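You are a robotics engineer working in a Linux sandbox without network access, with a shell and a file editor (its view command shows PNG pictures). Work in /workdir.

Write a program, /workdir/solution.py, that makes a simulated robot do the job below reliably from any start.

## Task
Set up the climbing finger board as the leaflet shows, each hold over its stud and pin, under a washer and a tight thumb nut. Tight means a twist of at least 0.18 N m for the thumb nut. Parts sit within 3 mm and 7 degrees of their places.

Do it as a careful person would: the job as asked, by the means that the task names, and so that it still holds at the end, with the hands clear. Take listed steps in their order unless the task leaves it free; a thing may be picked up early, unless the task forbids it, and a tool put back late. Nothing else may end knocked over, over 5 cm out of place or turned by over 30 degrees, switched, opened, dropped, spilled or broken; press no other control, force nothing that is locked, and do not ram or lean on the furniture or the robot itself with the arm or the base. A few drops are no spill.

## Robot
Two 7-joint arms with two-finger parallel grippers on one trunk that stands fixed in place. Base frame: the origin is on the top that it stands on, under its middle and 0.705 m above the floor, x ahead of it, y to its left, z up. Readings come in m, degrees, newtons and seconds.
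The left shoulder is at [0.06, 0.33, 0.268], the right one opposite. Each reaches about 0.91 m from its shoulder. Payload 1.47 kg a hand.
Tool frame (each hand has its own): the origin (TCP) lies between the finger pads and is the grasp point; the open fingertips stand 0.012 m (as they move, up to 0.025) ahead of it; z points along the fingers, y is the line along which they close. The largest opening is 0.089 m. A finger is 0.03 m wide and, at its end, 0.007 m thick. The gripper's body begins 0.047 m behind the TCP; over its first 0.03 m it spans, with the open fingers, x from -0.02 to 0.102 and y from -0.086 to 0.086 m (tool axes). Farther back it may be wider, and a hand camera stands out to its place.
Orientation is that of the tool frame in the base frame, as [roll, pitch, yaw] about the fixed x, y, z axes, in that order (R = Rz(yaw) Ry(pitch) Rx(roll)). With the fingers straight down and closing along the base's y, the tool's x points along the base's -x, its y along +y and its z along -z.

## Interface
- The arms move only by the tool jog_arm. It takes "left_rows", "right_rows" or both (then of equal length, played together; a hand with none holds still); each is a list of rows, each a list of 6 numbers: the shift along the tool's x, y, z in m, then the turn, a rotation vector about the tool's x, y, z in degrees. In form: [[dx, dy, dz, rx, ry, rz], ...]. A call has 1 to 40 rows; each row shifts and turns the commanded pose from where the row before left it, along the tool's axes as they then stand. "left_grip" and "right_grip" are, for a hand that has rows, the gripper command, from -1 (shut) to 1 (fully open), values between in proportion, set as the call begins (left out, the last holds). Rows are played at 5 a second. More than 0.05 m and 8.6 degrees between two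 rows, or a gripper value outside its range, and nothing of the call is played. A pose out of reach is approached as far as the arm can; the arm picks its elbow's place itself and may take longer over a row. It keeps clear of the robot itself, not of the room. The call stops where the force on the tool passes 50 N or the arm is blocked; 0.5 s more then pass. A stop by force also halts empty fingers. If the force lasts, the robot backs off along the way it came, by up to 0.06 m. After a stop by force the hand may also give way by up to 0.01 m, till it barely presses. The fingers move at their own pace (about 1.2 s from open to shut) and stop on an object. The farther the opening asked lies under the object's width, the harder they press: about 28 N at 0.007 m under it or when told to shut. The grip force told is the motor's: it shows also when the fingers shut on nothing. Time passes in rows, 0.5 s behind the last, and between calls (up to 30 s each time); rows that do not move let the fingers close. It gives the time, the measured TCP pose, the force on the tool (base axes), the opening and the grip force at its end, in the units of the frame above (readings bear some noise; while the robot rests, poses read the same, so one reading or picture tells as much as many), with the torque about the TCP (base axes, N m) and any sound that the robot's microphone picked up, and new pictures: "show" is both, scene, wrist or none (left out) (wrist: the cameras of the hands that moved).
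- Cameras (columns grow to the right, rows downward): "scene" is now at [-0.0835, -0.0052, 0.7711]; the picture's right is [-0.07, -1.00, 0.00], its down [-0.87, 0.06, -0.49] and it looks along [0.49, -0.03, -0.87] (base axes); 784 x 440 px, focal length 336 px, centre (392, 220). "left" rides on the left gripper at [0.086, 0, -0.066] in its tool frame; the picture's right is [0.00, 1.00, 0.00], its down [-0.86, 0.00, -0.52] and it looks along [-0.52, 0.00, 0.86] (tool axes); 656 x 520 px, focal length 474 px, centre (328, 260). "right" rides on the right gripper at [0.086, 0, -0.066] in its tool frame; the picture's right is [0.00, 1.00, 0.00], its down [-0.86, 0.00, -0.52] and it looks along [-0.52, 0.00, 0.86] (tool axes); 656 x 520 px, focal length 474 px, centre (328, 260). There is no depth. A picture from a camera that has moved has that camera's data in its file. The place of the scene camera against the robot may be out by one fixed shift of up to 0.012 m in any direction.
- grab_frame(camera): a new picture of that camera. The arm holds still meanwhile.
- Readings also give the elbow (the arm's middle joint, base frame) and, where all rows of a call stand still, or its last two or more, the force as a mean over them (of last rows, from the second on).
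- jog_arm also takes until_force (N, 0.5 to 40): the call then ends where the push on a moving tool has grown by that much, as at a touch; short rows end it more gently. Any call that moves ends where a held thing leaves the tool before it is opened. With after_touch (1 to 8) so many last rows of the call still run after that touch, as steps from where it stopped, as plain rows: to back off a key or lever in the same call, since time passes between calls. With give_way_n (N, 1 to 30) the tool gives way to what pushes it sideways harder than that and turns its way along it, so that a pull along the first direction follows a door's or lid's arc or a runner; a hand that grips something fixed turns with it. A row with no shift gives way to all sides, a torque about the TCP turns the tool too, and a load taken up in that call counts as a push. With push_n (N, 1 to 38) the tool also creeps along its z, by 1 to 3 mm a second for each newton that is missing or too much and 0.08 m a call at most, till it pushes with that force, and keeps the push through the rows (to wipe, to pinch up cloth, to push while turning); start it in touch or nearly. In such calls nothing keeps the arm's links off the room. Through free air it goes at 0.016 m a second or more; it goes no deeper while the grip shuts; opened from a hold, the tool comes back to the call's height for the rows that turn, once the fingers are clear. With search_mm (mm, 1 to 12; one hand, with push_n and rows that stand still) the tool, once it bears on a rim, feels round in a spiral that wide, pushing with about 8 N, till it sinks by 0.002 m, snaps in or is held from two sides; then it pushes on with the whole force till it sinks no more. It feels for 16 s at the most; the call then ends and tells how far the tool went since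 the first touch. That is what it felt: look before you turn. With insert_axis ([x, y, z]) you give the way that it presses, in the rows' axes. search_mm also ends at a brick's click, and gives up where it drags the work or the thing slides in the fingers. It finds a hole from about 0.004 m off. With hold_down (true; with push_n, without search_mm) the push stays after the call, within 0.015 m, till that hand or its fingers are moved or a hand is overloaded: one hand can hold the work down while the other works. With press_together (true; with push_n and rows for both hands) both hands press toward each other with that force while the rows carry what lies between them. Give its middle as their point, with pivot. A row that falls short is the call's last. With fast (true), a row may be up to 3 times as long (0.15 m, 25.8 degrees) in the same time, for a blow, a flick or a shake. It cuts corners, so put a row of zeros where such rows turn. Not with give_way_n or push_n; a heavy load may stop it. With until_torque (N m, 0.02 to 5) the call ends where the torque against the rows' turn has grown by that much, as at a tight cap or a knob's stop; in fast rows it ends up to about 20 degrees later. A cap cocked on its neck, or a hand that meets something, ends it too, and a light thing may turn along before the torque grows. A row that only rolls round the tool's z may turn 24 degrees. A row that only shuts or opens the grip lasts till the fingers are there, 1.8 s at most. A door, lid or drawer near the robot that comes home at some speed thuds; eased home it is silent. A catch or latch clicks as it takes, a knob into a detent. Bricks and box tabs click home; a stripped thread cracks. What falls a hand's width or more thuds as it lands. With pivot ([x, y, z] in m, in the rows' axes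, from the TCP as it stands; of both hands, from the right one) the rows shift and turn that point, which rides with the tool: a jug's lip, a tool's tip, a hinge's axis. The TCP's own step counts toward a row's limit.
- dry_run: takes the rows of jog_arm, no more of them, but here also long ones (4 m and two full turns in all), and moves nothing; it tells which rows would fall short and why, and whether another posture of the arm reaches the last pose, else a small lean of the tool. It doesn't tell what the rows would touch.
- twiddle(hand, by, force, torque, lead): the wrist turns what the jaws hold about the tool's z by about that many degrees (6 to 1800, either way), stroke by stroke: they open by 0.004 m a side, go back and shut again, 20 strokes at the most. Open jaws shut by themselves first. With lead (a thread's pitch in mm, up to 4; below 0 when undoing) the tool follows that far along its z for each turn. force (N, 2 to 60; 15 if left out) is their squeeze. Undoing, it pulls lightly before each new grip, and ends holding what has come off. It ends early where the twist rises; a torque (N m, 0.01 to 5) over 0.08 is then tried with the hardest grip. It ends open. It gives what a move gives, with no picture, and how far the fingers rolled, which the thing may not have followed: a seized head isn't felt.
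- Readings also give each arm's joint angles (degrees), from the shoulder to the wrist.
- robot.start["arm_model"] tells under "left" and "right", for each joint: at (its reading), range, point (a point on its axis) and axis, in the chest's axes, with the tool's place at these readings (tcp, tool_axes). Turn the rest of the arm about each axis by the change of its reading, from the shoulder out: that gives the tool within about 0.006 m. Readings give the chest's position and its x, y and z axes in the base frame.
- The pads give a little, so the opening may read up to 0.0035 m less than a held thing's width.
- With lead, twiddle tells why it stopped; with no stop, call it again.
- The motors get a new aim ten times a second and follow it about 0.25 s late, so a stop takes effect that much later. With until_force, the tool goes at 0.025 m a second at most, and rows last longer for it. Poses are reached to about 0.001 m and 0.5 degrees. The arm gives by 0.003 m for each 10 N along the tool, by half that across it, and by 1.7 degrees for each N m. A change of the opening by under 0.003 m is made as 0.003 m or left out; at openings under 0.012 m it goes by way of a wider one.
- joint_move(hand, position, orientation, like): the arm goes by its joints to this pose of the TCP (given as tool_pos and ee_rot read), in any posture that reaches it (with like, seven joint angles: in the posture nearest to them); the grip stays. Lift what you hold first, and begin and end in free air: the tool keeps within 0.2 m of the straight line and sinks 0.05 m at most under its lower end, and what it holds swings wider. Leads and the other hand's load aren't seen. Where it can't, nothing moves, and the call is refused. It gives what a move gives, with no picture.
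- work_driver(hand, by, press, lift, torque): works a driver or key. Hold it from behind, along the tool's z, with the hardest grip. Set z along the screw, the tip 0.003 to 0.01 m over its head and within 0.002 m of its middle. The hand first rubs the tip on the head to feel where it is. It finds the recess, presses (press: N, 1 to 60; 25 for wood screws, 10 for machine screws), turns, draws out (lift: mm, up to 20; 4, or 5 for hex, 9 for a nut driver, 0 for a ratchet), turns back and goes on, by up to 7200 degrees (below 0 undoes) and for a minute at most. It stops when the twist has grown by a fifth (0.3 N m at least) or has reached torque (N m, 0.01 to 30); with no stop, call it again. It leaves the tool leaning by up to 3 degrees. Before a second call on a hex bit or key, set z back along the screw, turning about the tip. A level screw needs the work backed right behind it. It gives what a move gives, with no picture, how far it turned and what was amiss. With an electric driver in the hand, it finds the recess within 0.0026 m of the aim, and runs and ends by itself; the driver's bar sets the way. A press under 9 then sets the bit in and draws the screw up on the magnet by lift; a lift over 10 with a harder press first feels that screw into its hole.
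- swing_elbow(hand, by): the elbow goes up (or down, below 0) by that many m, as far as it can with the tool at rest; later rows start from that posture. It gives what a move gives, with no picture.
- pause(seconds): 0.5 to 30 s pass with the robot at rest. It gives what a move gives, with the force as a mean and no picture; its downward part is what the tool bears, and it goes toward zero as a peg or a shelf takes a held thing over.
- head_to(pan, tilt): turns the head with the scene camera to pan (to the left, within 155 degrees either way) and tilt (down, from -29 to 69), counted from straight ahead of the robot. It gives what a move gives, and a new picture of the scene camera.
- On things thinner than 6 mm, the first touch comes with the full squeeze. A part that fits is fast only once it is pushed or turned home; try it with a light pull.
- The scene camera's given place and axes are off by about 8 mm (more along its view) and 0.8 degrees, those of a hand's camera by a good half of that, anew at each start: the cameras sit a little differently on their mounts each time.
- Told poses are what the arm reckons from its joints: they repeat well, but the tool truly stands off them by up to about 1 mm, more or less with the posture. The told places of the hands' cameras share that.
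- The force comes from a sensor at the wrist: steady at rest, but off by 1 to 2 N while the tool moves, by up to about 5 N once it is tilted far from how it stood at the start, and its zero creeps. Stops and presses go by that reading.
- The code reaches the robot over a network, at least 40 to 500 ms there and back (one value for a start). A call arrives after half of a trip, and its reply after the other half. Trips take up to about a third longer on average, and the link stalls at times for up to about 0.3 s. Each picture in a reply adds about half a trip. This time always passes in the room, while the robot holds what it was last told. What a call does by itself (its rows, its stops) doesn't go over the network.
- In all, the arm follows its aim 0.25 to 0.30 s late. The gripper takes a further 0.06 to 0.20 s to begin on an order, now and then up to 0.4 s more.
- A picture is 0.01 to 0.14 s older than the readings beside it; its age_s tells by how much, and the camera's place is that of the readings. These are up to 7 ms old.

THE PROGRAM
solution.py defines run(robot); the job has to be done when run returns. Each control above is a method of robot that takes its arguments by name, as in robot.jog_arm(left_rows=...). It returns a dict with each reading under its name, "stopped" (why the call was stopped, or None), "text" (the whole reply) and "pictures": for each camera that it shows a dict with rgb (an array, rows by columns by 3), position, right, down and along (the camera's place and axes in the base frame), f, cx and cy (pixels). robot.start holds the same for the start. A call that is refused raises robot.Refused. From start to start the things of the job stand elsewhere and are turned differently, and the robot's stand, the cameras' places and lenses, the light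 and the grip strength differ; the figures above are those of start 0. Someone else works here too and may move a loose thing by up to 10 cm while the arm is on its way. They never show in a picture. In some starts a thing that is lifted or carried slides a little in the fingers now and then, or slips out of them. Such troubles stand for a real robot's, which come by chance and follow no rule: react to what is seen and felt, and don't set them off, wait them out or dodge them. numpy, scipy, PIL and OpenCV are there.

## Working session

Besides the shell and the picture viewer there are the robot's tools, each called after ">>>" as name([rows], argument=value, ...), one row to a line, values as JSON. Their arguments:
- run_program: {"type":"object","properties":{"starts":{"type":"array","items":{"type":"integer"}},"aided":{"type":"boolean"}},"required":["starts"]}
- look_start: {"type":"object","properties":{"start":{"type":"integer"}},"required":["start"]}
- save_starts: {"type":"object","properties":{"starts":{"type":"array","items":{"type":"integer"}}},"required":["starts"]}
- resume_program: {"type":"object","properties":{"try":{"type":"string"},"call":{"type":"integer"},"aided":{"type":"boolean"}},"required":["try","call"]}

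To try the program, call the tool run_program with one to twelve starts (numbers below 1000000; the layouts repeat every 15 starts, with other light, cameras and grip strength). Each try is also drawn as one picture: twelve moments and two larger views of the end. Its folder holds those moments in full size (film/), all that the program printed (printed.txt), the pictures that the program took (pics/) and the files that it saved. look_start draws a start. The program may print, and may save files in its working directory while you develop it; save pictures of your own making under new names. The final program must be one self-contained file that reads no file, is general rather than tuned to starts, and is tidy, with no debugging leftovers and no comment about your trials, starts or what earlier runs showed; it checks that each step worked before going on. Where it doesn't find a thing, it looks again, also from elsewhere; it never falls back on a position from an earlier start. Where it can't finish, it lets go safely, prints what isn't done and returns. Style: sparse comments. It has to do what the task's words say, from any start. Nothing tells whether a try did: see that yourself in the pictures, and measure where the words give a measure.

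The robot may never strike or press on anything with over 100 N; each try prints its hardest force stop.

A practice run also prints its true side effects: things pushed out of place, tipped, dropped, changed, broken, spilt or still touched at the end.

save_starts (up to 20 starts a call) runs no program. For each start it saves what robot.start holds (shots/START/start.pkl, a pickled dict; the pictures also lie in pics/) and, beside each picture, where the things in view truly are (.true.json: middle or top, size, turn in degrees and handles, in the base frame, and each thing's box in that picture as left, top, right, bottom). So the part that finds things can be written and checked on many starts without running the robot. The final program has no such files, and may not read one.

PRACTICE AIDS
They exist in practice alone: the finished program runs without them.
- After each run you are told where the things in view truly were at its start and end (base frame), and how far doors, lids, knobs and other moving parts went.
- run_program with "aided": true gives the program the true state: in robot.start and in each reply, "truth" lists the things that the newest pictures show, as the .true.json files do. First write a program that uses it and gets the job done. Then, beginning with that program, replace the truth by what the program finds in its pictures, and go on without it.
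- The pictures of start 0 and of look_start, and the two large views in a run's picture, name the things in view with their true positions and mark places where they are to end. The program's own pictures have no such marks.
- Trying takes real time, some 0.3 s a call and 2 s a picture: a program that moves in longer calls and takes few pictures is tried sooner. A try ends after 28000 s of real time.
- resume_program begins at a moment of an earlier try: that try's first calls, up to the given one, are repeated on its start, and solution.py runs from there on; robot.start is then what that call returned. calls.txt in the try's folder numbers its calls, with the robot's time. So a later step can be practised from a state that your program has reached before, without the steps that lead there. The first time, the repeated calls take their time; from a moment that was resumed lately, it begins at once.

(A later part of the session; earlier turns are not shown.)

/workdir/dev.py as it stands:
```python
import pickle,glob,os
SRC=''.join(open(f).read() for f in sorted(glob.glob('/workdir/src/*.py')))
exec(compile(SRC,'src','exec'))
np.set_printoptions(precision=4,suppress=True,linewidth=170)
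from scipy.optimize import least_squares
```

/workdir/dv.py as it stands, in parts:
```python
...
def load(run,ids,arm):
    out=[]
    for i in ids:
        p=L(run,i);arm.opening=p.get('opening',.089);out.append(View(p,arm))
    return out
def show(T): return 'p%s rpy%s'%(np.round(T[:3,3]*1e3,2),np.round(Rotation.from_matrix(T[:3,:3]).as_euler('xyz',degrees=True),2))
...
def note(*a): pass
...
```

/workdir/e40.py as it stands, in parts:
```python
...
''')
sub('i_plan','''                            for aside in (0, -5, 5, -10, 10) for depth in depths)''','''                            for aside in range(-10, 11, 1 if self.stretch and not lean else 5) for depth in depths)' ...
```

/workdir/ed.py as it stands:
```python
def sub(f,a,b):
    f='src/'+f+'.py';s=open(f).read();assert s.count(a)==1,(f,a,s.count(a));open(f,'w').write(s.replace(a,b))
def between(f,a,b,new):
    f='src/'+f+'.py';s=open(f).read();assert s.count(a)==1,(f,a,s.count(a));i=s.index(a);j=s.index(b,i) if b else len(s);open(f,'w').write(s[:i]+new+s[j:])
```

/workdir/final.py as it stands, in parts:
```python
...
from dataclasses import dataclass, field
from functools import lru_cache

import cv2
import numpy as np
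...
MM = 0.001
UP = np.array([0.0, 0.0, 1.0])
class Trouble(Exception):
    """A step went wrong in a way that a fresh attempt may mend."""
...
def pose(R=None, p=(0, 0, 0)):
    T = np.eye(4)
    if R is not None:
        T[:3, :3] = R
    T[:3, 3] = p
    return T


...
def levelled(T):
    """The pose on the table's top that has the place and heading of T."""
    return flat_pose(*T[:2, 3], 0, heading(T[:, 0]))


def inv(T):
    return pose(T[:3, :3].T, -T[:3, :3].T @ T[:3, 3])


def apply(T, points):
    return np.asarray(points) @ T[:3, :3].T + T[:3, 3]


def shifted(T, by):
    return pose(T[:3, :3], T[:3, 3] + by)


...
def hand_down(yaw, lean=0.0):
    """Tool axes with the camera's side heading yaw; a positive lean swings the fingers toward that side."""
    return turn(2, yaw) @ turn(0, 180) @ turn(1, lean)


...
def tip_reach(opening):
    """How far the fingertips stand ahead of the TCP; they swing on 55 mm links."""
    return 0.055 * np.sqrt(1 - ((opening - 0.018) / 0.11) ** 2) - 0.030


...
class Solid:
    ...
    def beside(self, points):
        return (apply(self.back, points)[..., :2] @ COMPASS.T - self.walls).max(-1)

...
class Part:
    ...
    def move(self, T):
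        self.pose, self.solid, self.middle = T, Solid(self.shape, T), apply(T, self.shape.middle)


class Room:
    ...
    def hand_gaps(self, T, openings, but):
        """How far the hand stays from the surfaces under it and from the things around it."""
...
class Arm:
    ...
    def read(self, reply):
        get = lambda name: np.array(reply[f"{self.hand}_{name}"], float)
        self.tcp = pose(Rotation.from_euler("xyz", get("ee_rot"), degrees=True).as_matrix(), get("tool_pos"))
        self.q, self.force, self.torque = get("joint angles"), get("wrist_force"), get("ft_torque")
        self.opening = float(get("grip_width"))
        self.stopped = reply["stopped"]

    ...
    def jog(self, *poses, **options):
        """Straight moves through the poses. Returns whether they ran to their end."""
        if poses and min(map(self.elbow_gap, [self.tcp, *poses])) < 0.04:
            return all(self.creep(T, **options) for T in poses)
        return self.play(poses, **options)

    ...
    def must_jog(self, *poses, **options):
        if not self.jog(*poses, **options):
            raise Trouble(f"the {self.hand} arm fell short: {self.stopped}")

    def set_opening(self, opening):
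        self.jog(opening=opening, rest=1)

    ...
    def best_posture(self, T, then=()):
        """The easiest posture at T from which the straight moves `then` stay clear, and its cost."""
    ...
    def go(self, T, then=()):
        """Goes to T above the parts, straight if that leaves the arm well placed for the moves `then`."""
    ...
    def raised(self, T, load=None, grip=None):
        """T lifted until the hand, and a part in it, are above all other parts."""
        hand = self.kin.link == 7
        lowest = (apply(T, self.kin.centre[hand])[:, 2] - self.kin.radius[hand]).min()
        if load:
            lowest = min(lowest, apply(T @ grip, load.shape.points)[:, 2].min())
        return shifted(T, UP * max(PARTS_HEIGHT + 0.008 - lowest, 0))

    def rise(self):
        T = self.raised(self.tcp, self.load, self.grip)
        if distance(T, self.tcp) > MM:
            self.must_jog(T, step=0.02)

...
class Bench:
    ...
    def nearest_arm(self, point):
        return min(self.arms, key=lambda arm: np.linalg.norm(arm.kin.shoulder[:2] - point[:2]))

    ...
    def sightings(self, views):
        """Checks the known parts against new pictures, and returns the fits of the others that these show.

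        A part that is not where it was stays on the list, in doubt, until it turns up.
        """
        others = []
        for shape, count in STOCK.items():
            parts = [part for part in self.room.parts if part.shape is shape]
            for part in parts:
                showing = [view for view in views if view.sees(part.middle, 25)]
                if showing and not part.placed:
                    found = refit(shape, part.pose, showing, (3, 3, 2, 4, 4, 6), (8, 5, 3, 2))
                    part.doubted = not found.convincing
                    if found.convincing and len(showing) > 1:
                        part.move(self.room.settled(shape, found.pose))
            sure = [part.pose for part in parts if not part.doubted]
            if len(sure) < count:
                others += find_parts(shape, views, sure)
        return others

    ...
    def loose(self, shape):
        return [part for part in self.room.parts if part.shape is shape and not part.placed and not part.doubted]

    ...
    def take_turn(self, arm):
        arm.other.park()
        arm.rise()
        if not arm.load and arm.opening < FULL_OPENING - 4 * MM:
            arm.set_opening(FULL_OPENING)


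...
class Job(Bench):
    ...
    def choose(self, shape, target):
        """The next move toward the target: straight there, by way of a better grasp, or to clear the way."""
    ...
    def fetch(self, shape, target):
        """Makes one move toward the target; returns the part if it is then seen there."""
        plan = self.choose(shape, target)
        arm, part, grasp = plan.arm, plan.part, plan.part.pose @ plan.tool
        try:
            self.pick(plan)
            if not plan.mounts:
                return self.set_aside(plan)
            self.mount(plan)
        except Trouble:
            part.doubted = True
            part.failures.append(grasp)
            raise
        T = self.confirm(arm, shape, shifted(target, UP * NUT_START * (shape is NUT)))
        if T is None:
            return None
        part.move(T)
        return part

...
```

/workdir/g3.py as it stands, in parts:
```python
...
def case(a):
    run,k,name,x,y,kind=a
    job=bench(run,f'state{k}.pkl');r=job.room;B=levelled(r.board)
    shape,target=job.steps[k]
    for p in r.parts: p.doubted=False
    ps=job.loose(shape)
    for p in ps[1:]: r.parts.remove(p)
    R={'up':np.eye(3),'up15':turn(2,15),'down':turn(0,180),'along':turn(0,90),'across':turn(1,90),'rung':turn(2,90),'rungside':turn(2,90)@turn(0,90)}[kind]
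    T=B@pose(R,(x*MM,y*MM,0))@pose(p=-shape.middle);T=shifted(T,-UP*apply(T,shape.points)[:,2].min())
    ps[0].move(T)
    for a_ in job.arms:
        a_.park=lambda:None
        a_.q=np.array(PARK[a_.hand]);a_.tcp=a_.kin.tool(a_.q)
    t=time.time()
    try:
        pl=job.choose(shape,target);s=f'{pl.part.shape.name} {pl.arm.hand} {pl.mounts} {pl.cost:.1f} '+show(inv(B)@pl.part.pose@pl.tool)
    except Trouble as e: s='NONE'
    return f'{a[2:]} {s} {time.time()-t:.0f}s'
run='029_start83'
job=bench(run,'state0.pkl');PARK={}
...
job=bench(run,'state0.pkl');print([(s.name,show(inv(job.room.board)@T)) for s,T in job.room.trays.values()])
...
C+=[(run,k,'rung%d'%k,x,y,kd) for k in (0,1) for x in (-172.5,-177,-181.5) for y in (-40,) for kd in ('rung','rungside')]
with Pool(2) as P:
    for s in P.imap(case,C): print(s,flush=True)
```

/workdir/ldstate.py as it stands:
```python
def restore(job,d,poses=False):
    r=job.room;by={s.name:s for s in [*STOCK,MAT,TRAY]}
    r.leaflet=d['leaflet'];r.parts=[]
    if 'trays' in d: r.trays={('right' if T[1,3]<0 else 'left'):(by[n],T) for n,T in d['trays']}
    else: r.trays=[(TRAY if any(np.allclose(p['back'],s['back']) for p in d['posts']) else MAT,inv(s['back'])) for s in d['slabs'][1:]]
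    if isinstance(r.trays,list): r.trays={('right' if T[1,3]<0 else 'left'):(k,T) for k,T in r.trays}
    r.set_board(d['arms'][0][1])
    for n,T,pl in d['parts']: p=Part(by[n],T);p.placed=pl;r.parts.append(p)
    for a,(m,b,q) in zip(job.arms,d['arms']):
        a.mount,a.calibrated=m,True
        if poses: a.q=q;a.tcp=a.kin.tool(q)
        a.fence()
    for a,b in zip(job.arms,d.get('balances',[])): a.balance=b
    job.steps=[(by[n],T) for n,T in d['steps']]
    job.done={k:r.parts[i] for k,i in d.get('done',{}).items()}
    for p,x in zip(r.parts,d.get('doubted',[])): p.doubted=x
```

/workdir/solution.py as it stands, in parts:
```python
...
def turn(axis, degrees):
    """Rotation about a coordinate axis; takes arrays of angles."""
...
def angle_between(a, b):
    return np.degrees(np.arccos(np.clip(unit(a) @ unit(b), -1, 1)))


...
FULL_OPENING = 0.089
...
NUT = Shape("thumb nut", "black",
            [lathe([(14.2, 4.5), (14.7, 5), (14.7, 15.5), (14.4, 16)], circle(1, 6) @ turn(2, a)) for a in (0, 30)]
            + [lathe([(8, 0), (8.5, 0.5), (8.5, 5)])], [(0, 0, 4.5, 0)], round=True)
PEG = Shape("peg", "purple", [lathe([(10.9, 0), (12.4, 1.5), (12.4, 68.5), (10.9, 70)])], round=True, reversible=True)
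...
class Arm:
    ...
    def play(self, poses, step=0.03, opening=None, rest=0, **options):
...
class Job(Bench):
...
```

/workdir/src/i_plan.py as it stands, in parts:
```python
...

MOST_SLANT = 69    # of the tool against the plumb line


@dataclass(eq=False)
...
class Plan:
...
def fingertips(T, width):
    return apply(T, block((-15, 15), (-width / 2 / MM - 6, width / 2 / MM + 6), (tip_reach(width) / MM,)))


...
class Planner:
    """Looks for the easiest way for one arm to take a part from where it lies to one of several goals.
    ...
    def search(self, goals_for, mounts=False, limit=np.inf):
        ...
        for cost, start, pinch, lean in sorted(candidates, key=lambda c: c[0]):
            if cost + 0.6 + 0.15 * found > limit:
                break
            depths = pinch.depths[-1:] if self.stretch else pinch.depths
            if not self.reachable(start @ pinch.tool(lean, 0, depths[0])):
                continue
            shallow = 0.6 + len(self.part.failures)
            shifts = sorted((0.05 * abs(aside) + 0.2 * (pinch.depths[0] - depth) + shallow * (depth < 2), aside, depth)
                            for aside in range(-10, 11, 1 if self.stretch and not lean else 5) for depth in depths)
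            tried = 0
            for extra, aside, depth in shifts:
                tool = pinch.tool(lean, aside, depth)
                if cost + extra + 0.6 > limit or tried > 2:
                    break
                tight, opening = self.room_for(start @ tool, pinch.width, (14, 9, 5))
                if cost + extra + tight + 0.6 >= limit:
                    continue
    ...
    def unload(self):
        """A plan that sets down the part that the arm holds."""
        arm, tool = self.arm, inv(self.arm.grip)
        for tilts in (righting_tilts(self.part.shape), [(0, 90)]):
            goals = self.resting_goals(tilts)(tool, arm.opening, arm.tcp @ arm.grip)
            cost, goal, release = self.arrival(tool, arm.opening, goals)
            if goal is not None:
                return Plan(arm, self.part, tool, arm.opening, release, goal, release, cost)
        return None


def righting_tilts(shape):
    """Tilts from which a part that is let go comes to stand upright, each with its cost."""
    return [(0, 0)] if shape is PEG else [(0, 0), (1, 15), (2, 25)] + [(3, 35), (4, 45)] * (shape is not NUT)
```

```bash
cd /workdir; cat > e41.py <<'E'
from ed import *
sub('i_plan','range(-10, 11, 1 if self.stretch and not lean else 5)','(0, -5, 5, -10, 10)')
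sub('a_geom','from functools import lru_cache\n','from functools import lru_cache\nfrom itertools import takewhile\n')
sub('i_plan','''            return Plan(arm, self.part, tool, arm.opening, release, goal, release, cost)
        return None
''','''            return Plan(arm, self.part, tool, arm.opening, release, goal, release, cost)
        return None

    def shove(self):
        """The ends of a stroke of the shut fingers that pushes the part out of the gap beside the board, or None."""
        room, part, board = self.room, self.part, levelled(self.room.board)
        inner, *others = (slab.beside(part.middle) for slab in room.slabs)
        outer = min(others, default=np.inf)
        if min(inner, outer) < 0 or inner + outer > 0.05:
            return None
        x = apply(inv(board), part.middle)[0]
        x += np.sign(x) * (outer - inner) / 2
        behind = apply(inv(board) @ part.pose, part.shape.points)[:, 1].max() + 0.024
        options = []
        for yaw, lean in ((-90, 0), (90, 0), (-90, -20), (90, 20)):
            R = hand_down(yaw, lean)
            height = 1.5 * MM - fingertips(pose(R), 0)[:, 2].min()
            way = (board @ pose(R, (x, y, height)) @ pose(p=-UP * tip_reach(0) * (0, 0, 0)) for y in np.arange(behind, GAP_END, -0.015))
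            way = list(takewhile(lambda T: min(room.hand_gaps(T, (0,), part)) > 0.5 * MM, way))
            if len(way) > 2:
                stroke = way[0], way[-1]
                options.append((self.arm.best_posture(self.arm.raised(way[0]), stroke)[1] - 0.5 * len(way), stroke))
        cost, stroke = min(options, key=lambda option: option[0], default=(np.inf, None))
        return stroke if cost < np.inf else None
''')
sub('i_plan','''        for yaw, lean in ((-90, 0), (90, 0), (-90, -20), (90, 20)):
            R = hand_down(yaw, lean)
            height = 1.5 * MM - fingertips(pose(R), 0)[:, 2].min()
            way = (board @ pose(R, (x, y, height)) @ pose(p=-UP * tip_reach(0) * (0, 0, 0)) for y in np.arange(behind, GAP_END, -0.015))
''','''        for R in (hand_down(-90), hand_down(90)):
            way = (board @ pose(R, (x, y, tip_reach(0) + 1.5 * MM)) for y in np.arange(behind, GAP_END, -0.015))
''')
sub('i_plan','''MOST_SLANT = 69    # of the tool against the plumb line
''','''MOST_SLANT = 69    # of the tool against the plumb line
GAP_END = -0.2    # the board's y at which the mat and the tray end
''')
sub('j_job','''        for part in parts:
            part.doubted = part.studied = True
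        raise Trouble(f"no grasp reaches the {shape.name}")
''','''        return None

    def dislodge(self, part):
        """Pushes a part that lies between the board and the mat or tray out into the open."""
        arm = self.nearest_arm(part.middle)
        self.take_turn(arm)
        stroke = Planner(self.room, arm, part).shove()
        note('SHOVE', part.shape.name, arm.hand, stroke and [show(inv(self.room.board) @ T) for T in stroke])  #D
        if stroke:
            arm.go(arm.raised(stroke[0]), stroke)
            arm.set_opening(0)
            arm.must_jog(stroke[0], step=0.004, until_force=5)
            arm.jog(stroke[1], step=0.005, until_force=5)
            part.move(shifted(part.pose, arm.tcp[:3, 3] - stroke[0][:3, 3]))
            arm.rise()
''')
sub('j_job','''        plan = self.choose(shape, target)
        arm, part, grasp''','''        plan = self.choose(shape, target)
        if not plan:
            for part in self.loose(shape):
                part.doubted = True
                if part.studied:
                    self.dislodge(part)
                part.studied = True
            raise Trouble(f"no grasp reaches the {shape.name}")
        arm, part, grasp''')
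E
python e41.py; python - <<'E'
s=open('/workdir/g3.py').read()
a=s.index("    try:\n        pl=job.choose");b=s.index("    return f'{a[2:]}")
s=s[:a]+"""    arm=job.nearest_arm(ps[0].middle);st=Planner(r,arm,ps[0]).shove();s=arm.hand+' '+str(st and [show(inv(B)@T) for T in st])
"""+s[b:]
a=s.index("C=[");b=s.index("with Pool")
s=s[:a]+"""C=[(run,6,'washer',x,y,'up') for x in (172,183) for y in (-100,0,80,100)]
C+=[(run,10,'nut',x,y,'down') for x in (177,) for y in (-60,0,60)]
C+=[(run,13,'nut',x,y,'down') for x in (177,-177) for y in (-60,0,60)]
C+=[(run,16,'peg',x,y,'along') for x in (177,-177) for y in (-60,60)]
C+=[(run,k,'rung%d'%k,x,y,'rung') for k in (0,1) for x in (-177,) for y in (-60,0,60)]
"""+s[b:]
open('/workdir/g4.py','w').write(s)
E
OMP_NUM_THREADS=1 timeout 560 python g4.py | tail -n +7
```

```text
('washer', 172, -100, 'up') left None 0s
('washer', 172, 0, 'up') left ['p[176.7   34.83  25.76] rpy[180.   0.  90.]', 'p[176.7  -55.17  25.76] rpy[180.   0.  90.]'] 0s
('washer', 172, 80, 'up') left ['p[176.53 114.83  25.76] rpy[180.   0. -90.]', 'p[176.53 -50.17  25.76] rpy[180.   0. -90.]'] 0s
('washer', 172, 100, 'up') left None 0s
('washer', 183, -100, 'up') left None 0s
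('washer', 183, 0, 'up') left ['p[176.7   34.83  25.76] rpy[180.   0.  90.]', 'p[176.7  -55.17  25.76] rpy[180.   0.  90.]'] 0s
('washer', 183, 80, 'up') left ['p[176.53 114.83  25.76] rpy[180.   0. -90.]', 'p[176.53 -50.17  25.76] rpy[180.   0. -90.]'] 0s
('washer', 183, 100, 'up') left None 0s
('nut', 177, -60, 'down') left ['p[176.23 -21.3   25.76] rpy[180.   0.  90.]', 'p[176.23 -51.3   25.76] rpy[180.   0.  90.]'] 0s
('nut', 177, 0, 'down') left ['p[176.29  38.7   25.76] rpy[180.   0.  90.]', 'p[176.29 -51.3   25.76] rpy[180.   0.  90.]'] 0s
('nut', 177, 60, 'down') left ['p[176.35  98.7   25.76] rpy[180.   0. -90.]', 'p[176.35 -51.3   25.76] rpy[180.   0. -90.]'] 0s
('nut', 177, -60, 'down') left ['p[177.47 -21.3   25.76] rpy[180.   0.  90.]', 'p[177.47 -51.3   25.76] rpy[180.   0.  90.]'] 0s
('nut', 177, 0, 'down') left ['p[177.19  38.7   25.76] rpy[180.   0.  90.]', 'p[177.19 -51.3   25.76] rpy[180.   0.  90.]'] 0s
('nut', 177, 60, 'down') left ['p[176.92  98.7   25.76] rpy[180.   0. -90.]', 'p[176.92 -51.3   25.76] rpy[180.   0. -90.]'] 0s
('nut', -177, -60, 'down') right ['p[-176.41  -21.3    25.76] rpy[180.   0.  90.]', 'p[-176.41 -186.3    25.76] rpy[180.   0.  90.]'] 0s
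('nut', -177, 0, 'down') right ['p[-176.6    38.7    25.76] rpy[180.   0.  90.]', 'p[-176.6  -186.3    25.76] rpy[180.   0.  90.]'] 0s
('nut', -177, 60, 'down') left ['p[-176.79   98.7    25.76] rpy[180.   0. -90.]', 'p[-176.79 -186.3    25.76] rpy[180.   0. -90.]'] 0s
('peg', 177, -60, 'along') left ['p[177.34  -1.    25.76] rpy[180.   0. -90.]', 'p[ 177.34 -196.     25.76] rpy[180.   0. -90.]'] 0s
('peg', 177, 60, 'along') left ['p[176.91 119.    25.76] rpy[180.   0. -90.]', 'p[ 176.91 -196.     25.76] rpy[180.   0. -90.]'] 0s
('peg', -177, -60, 'along') right ['p[-176.53   -1.     25.76] rpy[180.   0.  90.]', 'p[-176.53 -196.     25.76] rpy[180.   0.  90.]'] 0s
('peg', -177, 60, 'along') left ['p[-176.8   119.     25.76] rpy[180.   0. -90.]', 'p[-176.8  -196.     25.76] rpy[180.   0. -90.]'] 0s
('rung0', -177, -60, 'rung') right ['p[-176.86   10.     25.76] rpy[180.   0.  90.]', 'p[-176.86 -200.     25.76] rpy[180.   0.  90.]'] 0s
('rung0', -177, 0, 'rung') right ['p[-176.75   70.     25.76] rpy[180.   0.  90.]', 'p[-176.75 -200.     25.76] rpy[180.   0.  90.]'] 0s
('rung0', -177, 60, 'rung') left ['p[-176.63  130.     25.76] rpy[180.   0. -90.]', 'p[-176.63 -185.     25.76] rpy[180.   0. -90.]'] 0s
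('rung1', -177, -60, 'rung') right ['p[-177.17   10.     25.76] rpy[180.   0.  90.]', 'p[-177.17 -185.     25.76] rpy[180.   0.  90.]'] 0s
('rung1', -177, 0, 'rung') right ['p[-177.18   70.     25.76] rpy[180.   0.  90.]', 'p[-177.18 -200.     25.76] rpy[180.   0.  90.]'] 0s
('rung1', -177, 60, 'rung') left ['p[-177.2   130.     25.76] rpy[180.   0. -90.]', 'p[-177.2  -185.     25.76] rpy[180.   0. -90.]'] 0s
```

```bash
cd /workdir; cat > gapsol.py <<'E'
exec(open('/workdir/dev.py').read());exec(open('/workdir/hook.py').read())
_bring,_run=Job.bring,run
FAULTS={}
def bring(self,plan,above):
    k=len(self.done);arm=plan.arm;shape=arm.load.shape
    if FAULTS.get(k) and plan.mounts:
        B=levelled(self.room.board);side=-1 if k<6 else 1;opts=[]
        cur=arm.tcp@arm.grip
        for y in RNG.permutation([-60,-30,0,30,60]):
            for yaw in ((90,-90) if k<6 else range(0,360,45)):
                R=turn(2,yaw)
                if shape is PEG: R=turn(0,25)@R
                if shape is NUT: R=turn(0,30)@R
                if cur[2,2]<0: R=R@turn(0,180)
                G=B@pose(R,(side*.177,y*MM,0))@pose(p=-shape.middle);G=shifted(G,UP*(.03-apply(G,shape.points)[:,2].min()))
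                T=G@inv(arm.grip)
                if angle_between(T[:3,2],-UP)<60 and min(self.room.hand_gaps(T,(arm.opening+.012,),arm.load))>2*MM:
                    opts.append((arm.best_posture(arm.raised(T,arm.load,arm.grip),[T])[1],T))
            if opts and min(o[0] for o in opts)<3: break
        c,T=min(opts,key=lambda o:o[0],default=(np.inf,None));del FAULTS[k]
        if c<np.inf:
            arm.go(arm.raised(T,arm.load,arm.grip),[T]);arm.jog(T,step=.005,until_force=4)
            note('FAULT drop',arm.load.shape.name,show(inv(B)@arm.tcp@arm.grip));asked=arm.asked;part,arm.load=arm.load,None
            arm.set_opening(min(arm.opening+.012,FULL_OPENING));arm.play([shifted(arm.tcp,UP*.05)]);arm.load=part;arm.set_opening(asked)
    return _bring(self,plan,above)
Job.bring=bring
def run(robot):
    global RNG
    RNG=np.random.default_rng(int(abs(np.sum(robot.start['pictures']['left']['rgb'][::9,::9].astype(int)))))
    FAULTS.update({int(RNG.integers(0,2)):1,int(RNG.integers(6,10)):1,int(RNG.integers(10,14)):1,int(RNG.integers(14,17)):1})
    note('FAULTS',FAULTS);_run(robot)
E
cp gapsol.py solution.py
```

```text
(no output)
```

>>> run_program(starts=[17,19,22,23], aided=true)

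```text
start 17: the program ran to its end; ended at 910 s after 348 calls; force stops 0; side effects: fb pale on the floor; picture: runs/032_start17/film.png
truly, at the start (base frame, m): red climbing hold middle [0.255, -0.083, 0.02], turned 33.0 degrees; thick washer middle [0.683, 0.148, 0.018], turned 45.0 degrees; blue climbing hold middle [0.232, -0.325, 0.02], turned 156.0 degrees; thick washer middle [0.724, 0.19, 0.018], turned 45.0 degrees; yellow climbing hold middle [0.166, -0.187, 0.02], turned 45.0 degrees; thick washer middle [0.765, 0.231, 0.018], turned 45.0 degrees; green climbing hold middle [0.389, -0.209, 0.02], turned -116.0 degrees; thick washer middle [0.806, 0.272, 0.018], turned 45.0 degrees; dark finger rung middle [0.175, -0.069, 0.019], turned 45.0 degrees; pale finger rung middle [0.072, -0.16, 0.016], turned 34.0 degrees; climbing peg middle [0.703, 0.383, 0.044], turned -1.0 degrees; climbing peg middle [0.527, 0.351, 0.044], turned 106.0 degrees; climbing peg middle [0.617, 0.303, 0.044], turned -17.0 degrees; thumb nut middle [0.829, 0.221, 0.013], turned -112.0 degrees; thumb nut middle [0.777, 0.161, 0.01], turned 95.0 degrees; thumb nut middle [0.552, 0.245, 0.017], turned -142.0 degrees
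truly, at the end (base frame, m): thick washer middle [0.683, 0.148, 0.018], turned 45.0 degrees; green climbing hold middle [0.389, -0.209, 0.02], turned -116.0 degrees; thick washer middle [0.806, 0.272, 0.018], turned 45.0 degrees; dark finger rung middle [0.361, 0.149, 0.036], turned 45.0 degrees; pale finger rung middle [0.424, -0.136, -0.698], turned 69.0 degrees; climbing peg middle [0.703, 0.383, 0.044], turned -1.0 degrees; climbing peg middle [0.527, 0.351, 0.044], turned 106.0 degrees; climbing peg middle [0.617, 0.303, 0.044], turned -17.0 degrees; thumb nut middle [0.777, 0.161, 0.01], turned 95.0 degrees; thumb nut middle [0.552, 0.245, 0.017], turned -142.0 degrees; thumb nut middle [0.709, 0.279, 0.017], turned -17.0 degrees; coffee dripper middle [0.616, 0.767, 0.159], turned -55.0 degrees; finger board leaflet middle [0.239, 0.27, 0.133], turned 45.0 degrees
truly, parts that move: coffee mill crank turns from 0 (shut) to 360 (open) degrees: 0 at the start, 0 to 0 on the way, 0 at the end; coffee mill drawer slides from 0 (shut) to 75 (open) mm: 0 at the start, 0 to 0 on the way, 0 at the end
Stopped: no grasp reaches the pale rung. Not done: pale rung, red hold, blue hold, yellow hold, green hold, washer, washer, washer, washer, thumb nut, thumb nut, thumb nut, thumb nut, peg, peg, peg.

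start 19: the program ran to its end; ended at 844 s after 290 calls; force stops 0; side effects: fb pale on the floor; picture: runs/032_start19/film.png
truly, at the start (base frame, m): red climbing hold middle [0.253, -0.106, 0.02], turned 53.0 degrees; thick washer middle [0.683, 0.148, 0.018], turned 45.0 degrees; blue climbing hold middle [0.239, -0.344, 0.02], turned 77.0 degrees; thick washer middle [0.724, 0.19, 0.018], turned 45.0 degrees; thick washer middle [0.765, 0.231, 0.018], turned 45.0 degrees; thick washer middle [0.806, 0.272, 0.018], turned 45.0 degrees; dark finger rung middle [0.175, -0.069, 0.019], turned 45.0 degrees; pale finger rung middle [0.262, -0.272, 0.016], turned 135.0 degrees; climbing peg middle [0.61, 0.274, 0.044], turned 11.0 degrees; climbing peg middle [0.701, 0.284, 0.044], turned 174.0 degrees; climbing peg middle [0.493, 0.33, 0.044], turned 44.0 degrees; thumb nut middle [0.798, 0.168, 0.014], turned -137.0 degrees; thumb nut middle [0.756, 0.143, 0.01], turned 69.0 degrees; thumb nut middle [0.605, 0.457, 0.017], turned 140.0 degrees; thumb nut middle [0.686, 0.214, 0.017], turned -48.0 degrees; finger board leaflet middle [0.239, 0.27, 0.133], turned 45.0 degrees
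truly, at the end (base frame, m): red climbing hold middle [0.183, -0.077, 0.02], turned 98.0 degrees; thick washer middle [0.683, 0.148, 0.018], turned 45.0 degrees; thick washer middle [0.724, 0.19, 0.018], turned 45.0 degrees; yellow climbing hold middle [0.166, -0.187, 0.02], turned 45.0 degrees; dark finger rung middle [0.36, 0.149, 0.036], turned 45.0 degrees; climbing peg middle [0.61, 0.274, 0.044], turned 11.0 degrees; climbing peg middle [0.701, 0.284, 0.044], turned 174.0 degrees; climbing peg middle [0.493, 0.33, 0.044], turned 44.0 degrees; thumb nut middle [0.798, 0.168, 0.014], turned -137.0 degrees; thumb nut middle [0.756, 0.143, 0.01], turned 69.0 degrees; thumb nut middle [0.686, 0.214, 0.017], turned -48.0 degrees; coffee dripper middle [0.616, 0.767, 0.159], turned -55.0 degrees; finger board leaflet middle [0.239, 0.27, 0.133], turned 45.0 degrees
truly, parts that move: coffee mill crank turns from 0 (shut) to 360 (open) degrees: 0 at the start, 0 to 0 on the way, 0 at the end
Stopped: no grasp reaches the pale rung. Not done: pale rung, red hold, blue hold, yellow hold, green hold, washer, washer, washer, washer, thumb nut, thumb nut, thumb nut, thumb nut, peg, peg, peg.

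start 22: the program ran to its end; ended at 517 s after 290 calls; force stops 0; side effects: fb dark on the floor; picture: runs/032_start22/film.png
truly, at the start (base frame, m): red climbing hold middle [0.279, -0.082, 0.02], turned 113.0 degrees; thick washer middle [0.683, 0.148, 0.018], turned 45.0 degrees; blue climbing hold middle [0.281, -0.265, 0.02], turned -63.0 degrees; thick washer middle [0.724, 0.19, 0.018], turned 45.0 degrees; yellow climbing hold middle [0.166, -0.187, 0.02], turned 45.0 degrees; thick washer middle [0.765, 0.231, 0.018], turned 45.0 degrees; green climbing hold middle [0.389, -0.211, 0.02], turned -170.0 degrees; thick washer middle [0.806, 0.272, 0.018], turned 45.0 degrees; dark finger rung middle [0.062, -0.186, 0.017], turned 66.0 degrees; pale finger rung middle [0.145, -0.069, 0.016], turned -125.0 degrees; climbing peg middle [0.574, 0.518, 0.012], turned 47.0 degrees; climbing peg middle [0.593, 0.398, 0.044], turned 30.0 degrees; climbing peg middle [0.589, 0.313, 0.044], turned 112.0 degrees; thumb nut middle [0.822, 0.214, 0.013], turned 68.0 degrees; thumb nut middle [0.488, 0.331, 0.017], turned 17.0 degrees; thumb nut middle [0.719, 0.419, 0.013], turned 62.0 degrees
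truly, at the end (base frame, m): 
truly, parts that move: coffee mill crank turns from 0 (shut) to 360 (open) degrees: 0 at the start, 0 to 0 on the way, 0 at the end
Stopped: a dark rung is nowhere to be seen. Not done: dark rung, pale rung, red hold, blue hold, yellow hold, green hold, washer, washer, washer, washer, thumb nut, thumb nut, thumb nut, thumb nut, peg, peg, peg.

start 23: the program ran to its end; ended at 724 s after 372 calls; force stops 0; side effects: fb pale on the floor; picture: runs/032_start23/film.png
truly, at the start (base frame, m): red climbing hold middle [0.253, -0.106, 0.02], turned 53.0 degrees; thick washer middle [0.683, 0.148, 0.018], turned 45.0 degrees; blue climbing hold middle [0.228, -0.236, 0.02], turned -56.0 degrees; thick washer middle [0.724, 0.19, 0.018], turned 45.0 degrees; yellow climbing hold middle [0.166, -0.187, 0.02], turned 45.0 degrees; thick washer middle [0.765, 0.231, 0.018], turned 45.0 degrees; green climbing hold middle [0.377, -0.212, 0.02], turned -150.0 degrees; thick washer middle [0.806, 0.272, 0.018], turned 45.0 degrees; dark finger rung middle [0.175, -0.069, 0.019], turned 45.0 degrees; pale finger rung middle [0.081, -0.136, 0.016], turned 171.0 degrees; climbing peg middle [0.652, 0.335, 0.044], turned 17.0 degrees; climbing peg middle [0.599, 0.155, 0.034], turned -60.0 degrees; thumb nut middle [0.615, 0.492, 0.017], turned -116.0 degrees; thumb nut middle [0.71, 0.097, 0.01], turned -33.0 degrees; thumb nut middle [0.625, 0.291, 0.017], turned -75.0 degrees; thumb nut middle [0.581, 0.444, 0.017], turned 7.0 degrees
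truly, at the end (base frame, m): red climbing hold middle [0.203, -0.056, 0.02], turned 54.0 degrees; blue climbing hold middle [0.228, -0.236, 0.02], turned -56.0 degrees; yellow climbing hold middle [0.166, -0.187, 0.02], turned 45.0 degrees; green climbing hold middle [0.377, -0.212, 0.02], turned -150.0 degrees; dark finger rung middle [0.361, 0.148, 0.036], turned 45.0 degrees; pale finger rung middle [0.4, -0.22, -0.698], turned -116.0 degrees; climbing peg middle [0.753, 0.432, 0.012], turned -44.0 degrees; climbing peg middle [0.652, 0.335, 0.044], turned 17.0 degrees; climbing peg middle [0.599, 0.155, 0.034], turned -60.0 degrees; thumb nut middle [0.615, 0.492, 0.017], turned -116.0 degrees; thumb nut middle [0.71, 0.097, 0.01], turned -33.0 degrees; thumb nut middle [0.625, 0.291, 0.017], turned -75.0 degrees; thumb nut middle [0.581, 0.444, 0.017], turned 7.0 degrees; coffee dripper middle [0.616, 0.767, 0.159], turned -55.0 degrees; finger board leaflet middle [0.239, 0.27, 0.133], turned 45.0 degrees; coffee pad middle [0.654, 0.654, 0.018], turned 135.0 degrees
Stopped: a pale rung is nowhere to be seen. Not done: pale rung, red hold, blue hold, yellow hold, green hold, washer, washer, washer, washer, thumb nut, thumb nut, thumb nut, thumb nut, peg, peg, peg.
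```

View /workdir/runs/032_start23/film.png

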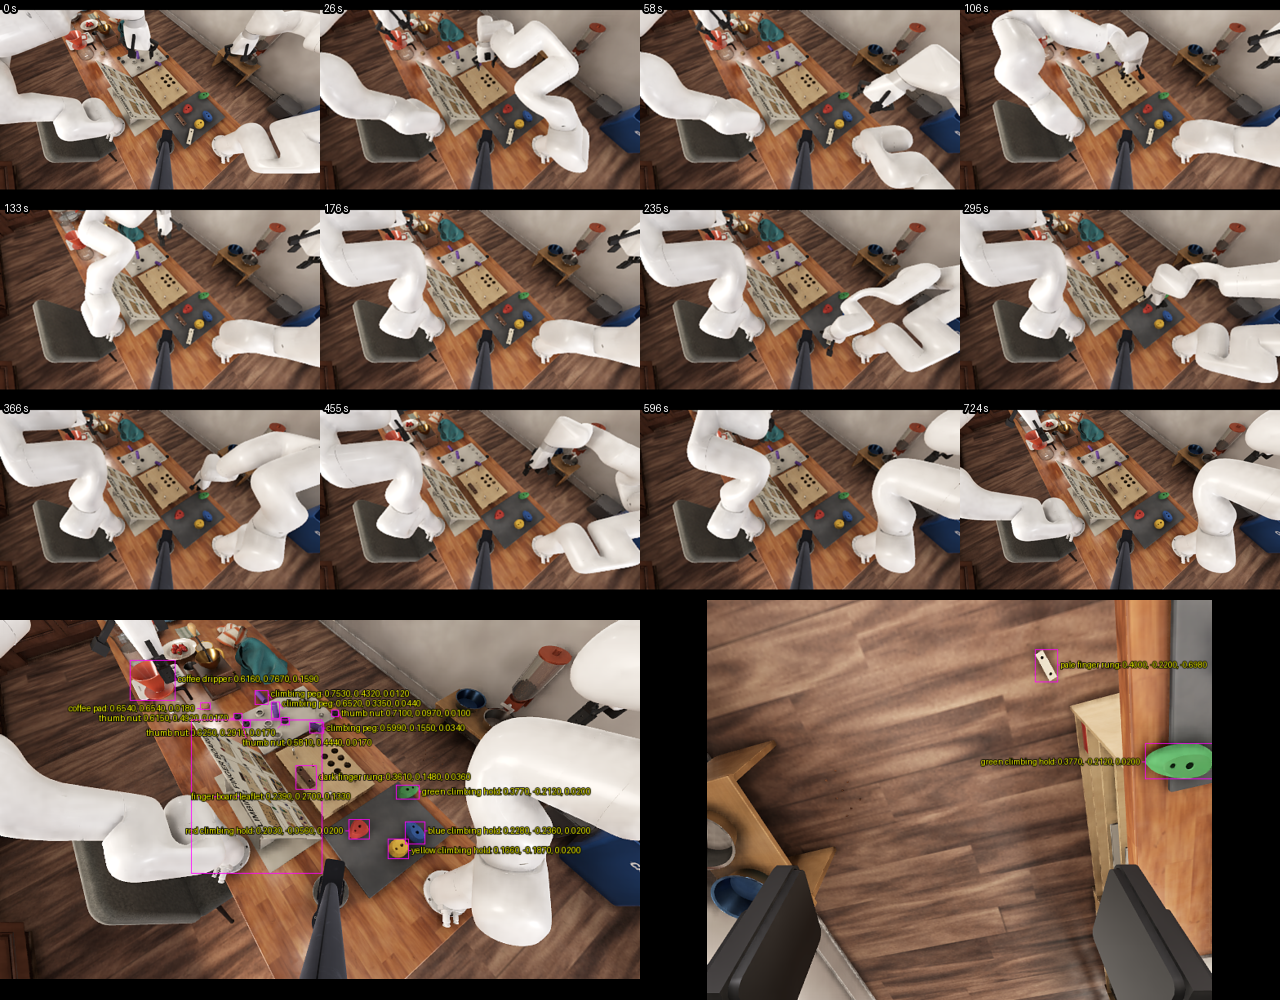

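```bash
cd /workdir; cp final.py solution.py; for s in 17 19 22 23; do echo == $s; grep -E "FAULT|TROUBLE|SHOVE|thud|look_around" runs/032_start$s/log.txt | head -14 | cut -c1-250; done
```

```text
== 17
[0 p0 t0 c0] FAULTS {1: 1, 6: 1, 12: 1, 15: 1}
[125 p35 t227 c51] FAULT drop pale rung p[-177.5 -29.7 29.9] r[0.0 0.0 -90.3]
[128 p35 t231 c51] TROUBLE the pale rung slipped out of the fingers
[136 p38 t240 c57] look_around [ 0.31 -0.05  0.03] 3 [] 17
[137 p38 t250 c62] TROUBLE no grasp reaches the pale rung
[143 p41 t261 c62] look_around [ 0.31 -0.05  0.01] 3 [] 17
[167 p47 t307 c69] look_around [ 0.17 -0.07  0.02] 3 [] 17
[168 p47 t312 c74] SHOVE pale rung right ['p[-176.9 41.1 25.8] r[179.9 -0.0 90.0]', 'p[-176.9 -198.9 25.6] r[179.9 -0.0 90.0]']
[173 p47 t338 c74]    right jog_arm {'until_force': 5} | None | right joints allow a turn about the tool's z of: [330.0, -50.0] heard: thud F [-0.3  0.   0.3] z26.9
[174 p47 t339 c74]    right jog_arm {} | None | right joints allow a turn about the tool's z of: [280.0, -110.0] heard: thud F [-0.4 -0.1  0.1] z118.8
[174 p47 t339 c74] TROUBLE no grasp reaches the pale rung
[184 p50 t354 c75] look_around [ 0.48 -0.23  0.01] 3 [('pale rung', array([ 478.95, -225.18,    8.14]))] 17
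[190 p53 t361 c77] look_around [ 0.48 -0.23  0.01] 3 [('pale rung', array([ 478.95, -225.18,    8.14]))] 17
[196 p56 t369 c78] look_around [ 0.48 -0.23  0.  ] 3 [('pale rung', array([ 478.95, -225.18,    8.14]))] 17
== 19
[0 p0 t0 c0] FAULTS {1: 1, 7: 1, 11: 1, 14: 1}
[120 p35 t219 c56] FAULT drop pale rung p[-177.9 -29.5 28.9] r[0.1 -0.3 90.1]
[123 p35 t223 c56] TROUBLE the pale rung slipped out of the fingers
[131 p38 t233 c60] look_around [ 0.31 -0.05  0.03] 3 [] 17
[132 p38 t241 c65] TROUBLE no grasp reaches the pale rung
[139 p41 t252 c66] look_around [ 0.31 -0.05  0.01] 3 [] 17
[163 p47 t304 c73] look_around [ 0.18 -0.08  0.02] 3 [] 17
[164 p47 t309 c78] SHOVE pale rung right ['p[-176.7 40.0 25.6] r[179.9 -0.0 90.0]', 'p[-176.7 -200.0 25.5] r[179.9 -0.0 90.0]']
[169 p47 t335 c78]    right jog_arm {'until_force': 5} | None | right joints allow a turn about the tool's z of: [330.0, -50.0] heard: thud F [ 0.   0.2 -0.4] z27.3
[170 p47 t336 c78]    right jog_arm {} | None | right joints allow a turn about the tool's z of: [280.0, -110.0] heard: thud F [-0.2  0.3 -0.6] z118.0
[170 p47 t336 c78] TROUBLE no grasp reaches the pale rung
[178 p50 t348 c80] look_around [ 0.48 -0.22  0.01] 3 [('pale rung', array([ 480.42, -224.35,    8.54]))] 17
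[184 p53 t355 c81] look_around [ 0.48 -0.22  0.01] 3 [('pale rung', array([ 480.42, -224.35,    8.54]))] 17
[190 p56 t363 c82] look_around [ 0.48 -0.22  0.  ] 3 [('pale rung', array([ 480.42, -224.35,    8.54]))] 17
== 22
[0 p0 t0 c0] FAULTS {0: 1, 8: 1, 12: 1, 16: 1}
[102 p30 t184 c54] FAULT drop dark rung p[-177.3 60.5 29.5] r[-0.3 0.1 -90.0]
[105 p30 t188 c54] TROUBLE the dark rung slipped out of the fingers
[116 p33 t205 c56] look_around [0.25 0.01 0.04] 3 [] 17
[117 p33 t211 c61] TROUBLE no grasp reaches the dark rung
[123 p36 t222 c62] look_around [0.25 0.01 0.01] 3 [] 17
[148 p42 t273 c68] look_around [ 0.28 -0.12  0.02] 3 [] 17
[149 p42 t277 c74] SHOVE dark rung left ['p[-177.4 129.8 25.4] r[-180.0 -0.0 -90.0]', 'p[-177.4 -185.2 25.7] r[-180.0 -0.0 -90.0]']
[156 p42 t308 c74]    left jog_arm {} | None | left joints allow a turn about the tool's z of: [190.0, -190.0] heard: thud, thud F [-0.5  0.6  0.2] z118.0
[156 p42 t308 c74] TROUBLE no grasp reaches the dark rung
[163 p45 t321 c75] look_around [ 0.47 -0.21  0.01] 3 [('dark rung', array([ 469.05, -212.19,   11.04]))] 17
[169 p48 t328 c77] look_around [ 0.47 -0.21  0.01] 3 [('dark rung', array([ 469.05, -212.19,   11.04]))] 17
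[175 p51 t337 c79] look_around [ 0.47 -0.21  0.  ] 3 [('dark rung', array([ 469.05, -212.19,   11.04]))] 17
[183 p54 t348 c81] look_around [ 0.17 -0.11  0.  ] 3 [('dark rung', array([ 469.05, -212.19,   11.04]))] 17
== 23
[0 p0 t0 c0] FAULTS {1: 1, 9: 1, 10: 1, 14: 1}
[120 p35 t248 c44] FAULT drop pale rung p[-177.4 -59.3 29.3] r[-0.1 -0.2 89.9]
[123 p35 t253 c44] TROUBLE the pale rung slipped out of the fingers
[131 p38 t264 c47] look_around [ 0.33 -0.07  0.03] 3 [] 17
[132 p38 t270 c52] TROUBLE no grasp reaches the pale rung
[138 p41 t283 c52] look_around [ 0.33 -0.07  0.01] 3 [] 17
[162 p47 t335 c59] look_around [ 0.2  -0.06  0.02] 3 [] 17
[163 p47 t340 c64] SHOVE pale rung right ['p[-176.9 10.2 25.5] r[180.0 -0.1 90.0]', 'p[-176.9 -199.8 25.2] r[180.0 -0.1 90.0]']
[168 p47 t366 c64]    right jog_arm {'until_force': 5} | None | right joints allow a turn about the tool's z of: [330.0, -50.0] heard: thud, thud F [ 0.2  0.4 -0.1] z25.9
[169 p47 t368 c64] TROUBLE no grasp reaches the pale rung
[179 p50 t386 c65] look_around [ 0.48 -0.22  0.01] 3 [('pale rung', array([ 478.22, -224.09,    7.14]))] 17
[185 p53 t395 c67] look_around [ 0.48 -0.22  0.01] 3 [('pale rung', array([ 478.22, -224.09,    7.14])), ('washer', array([724.56, 187.89,  17.95]))] 17
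[192 p56 t410 c70] look_around [0.72 0.19 0.02] 3 [('pale rung', array([ 478.22, -224.09,    7.14]))] 17
[199 p59 t427 c70] look_around [ 0.48 -0.22  0.  ] 3 [('pale rung', array([ 478.22, -224.09,    7.14]))] 17
```

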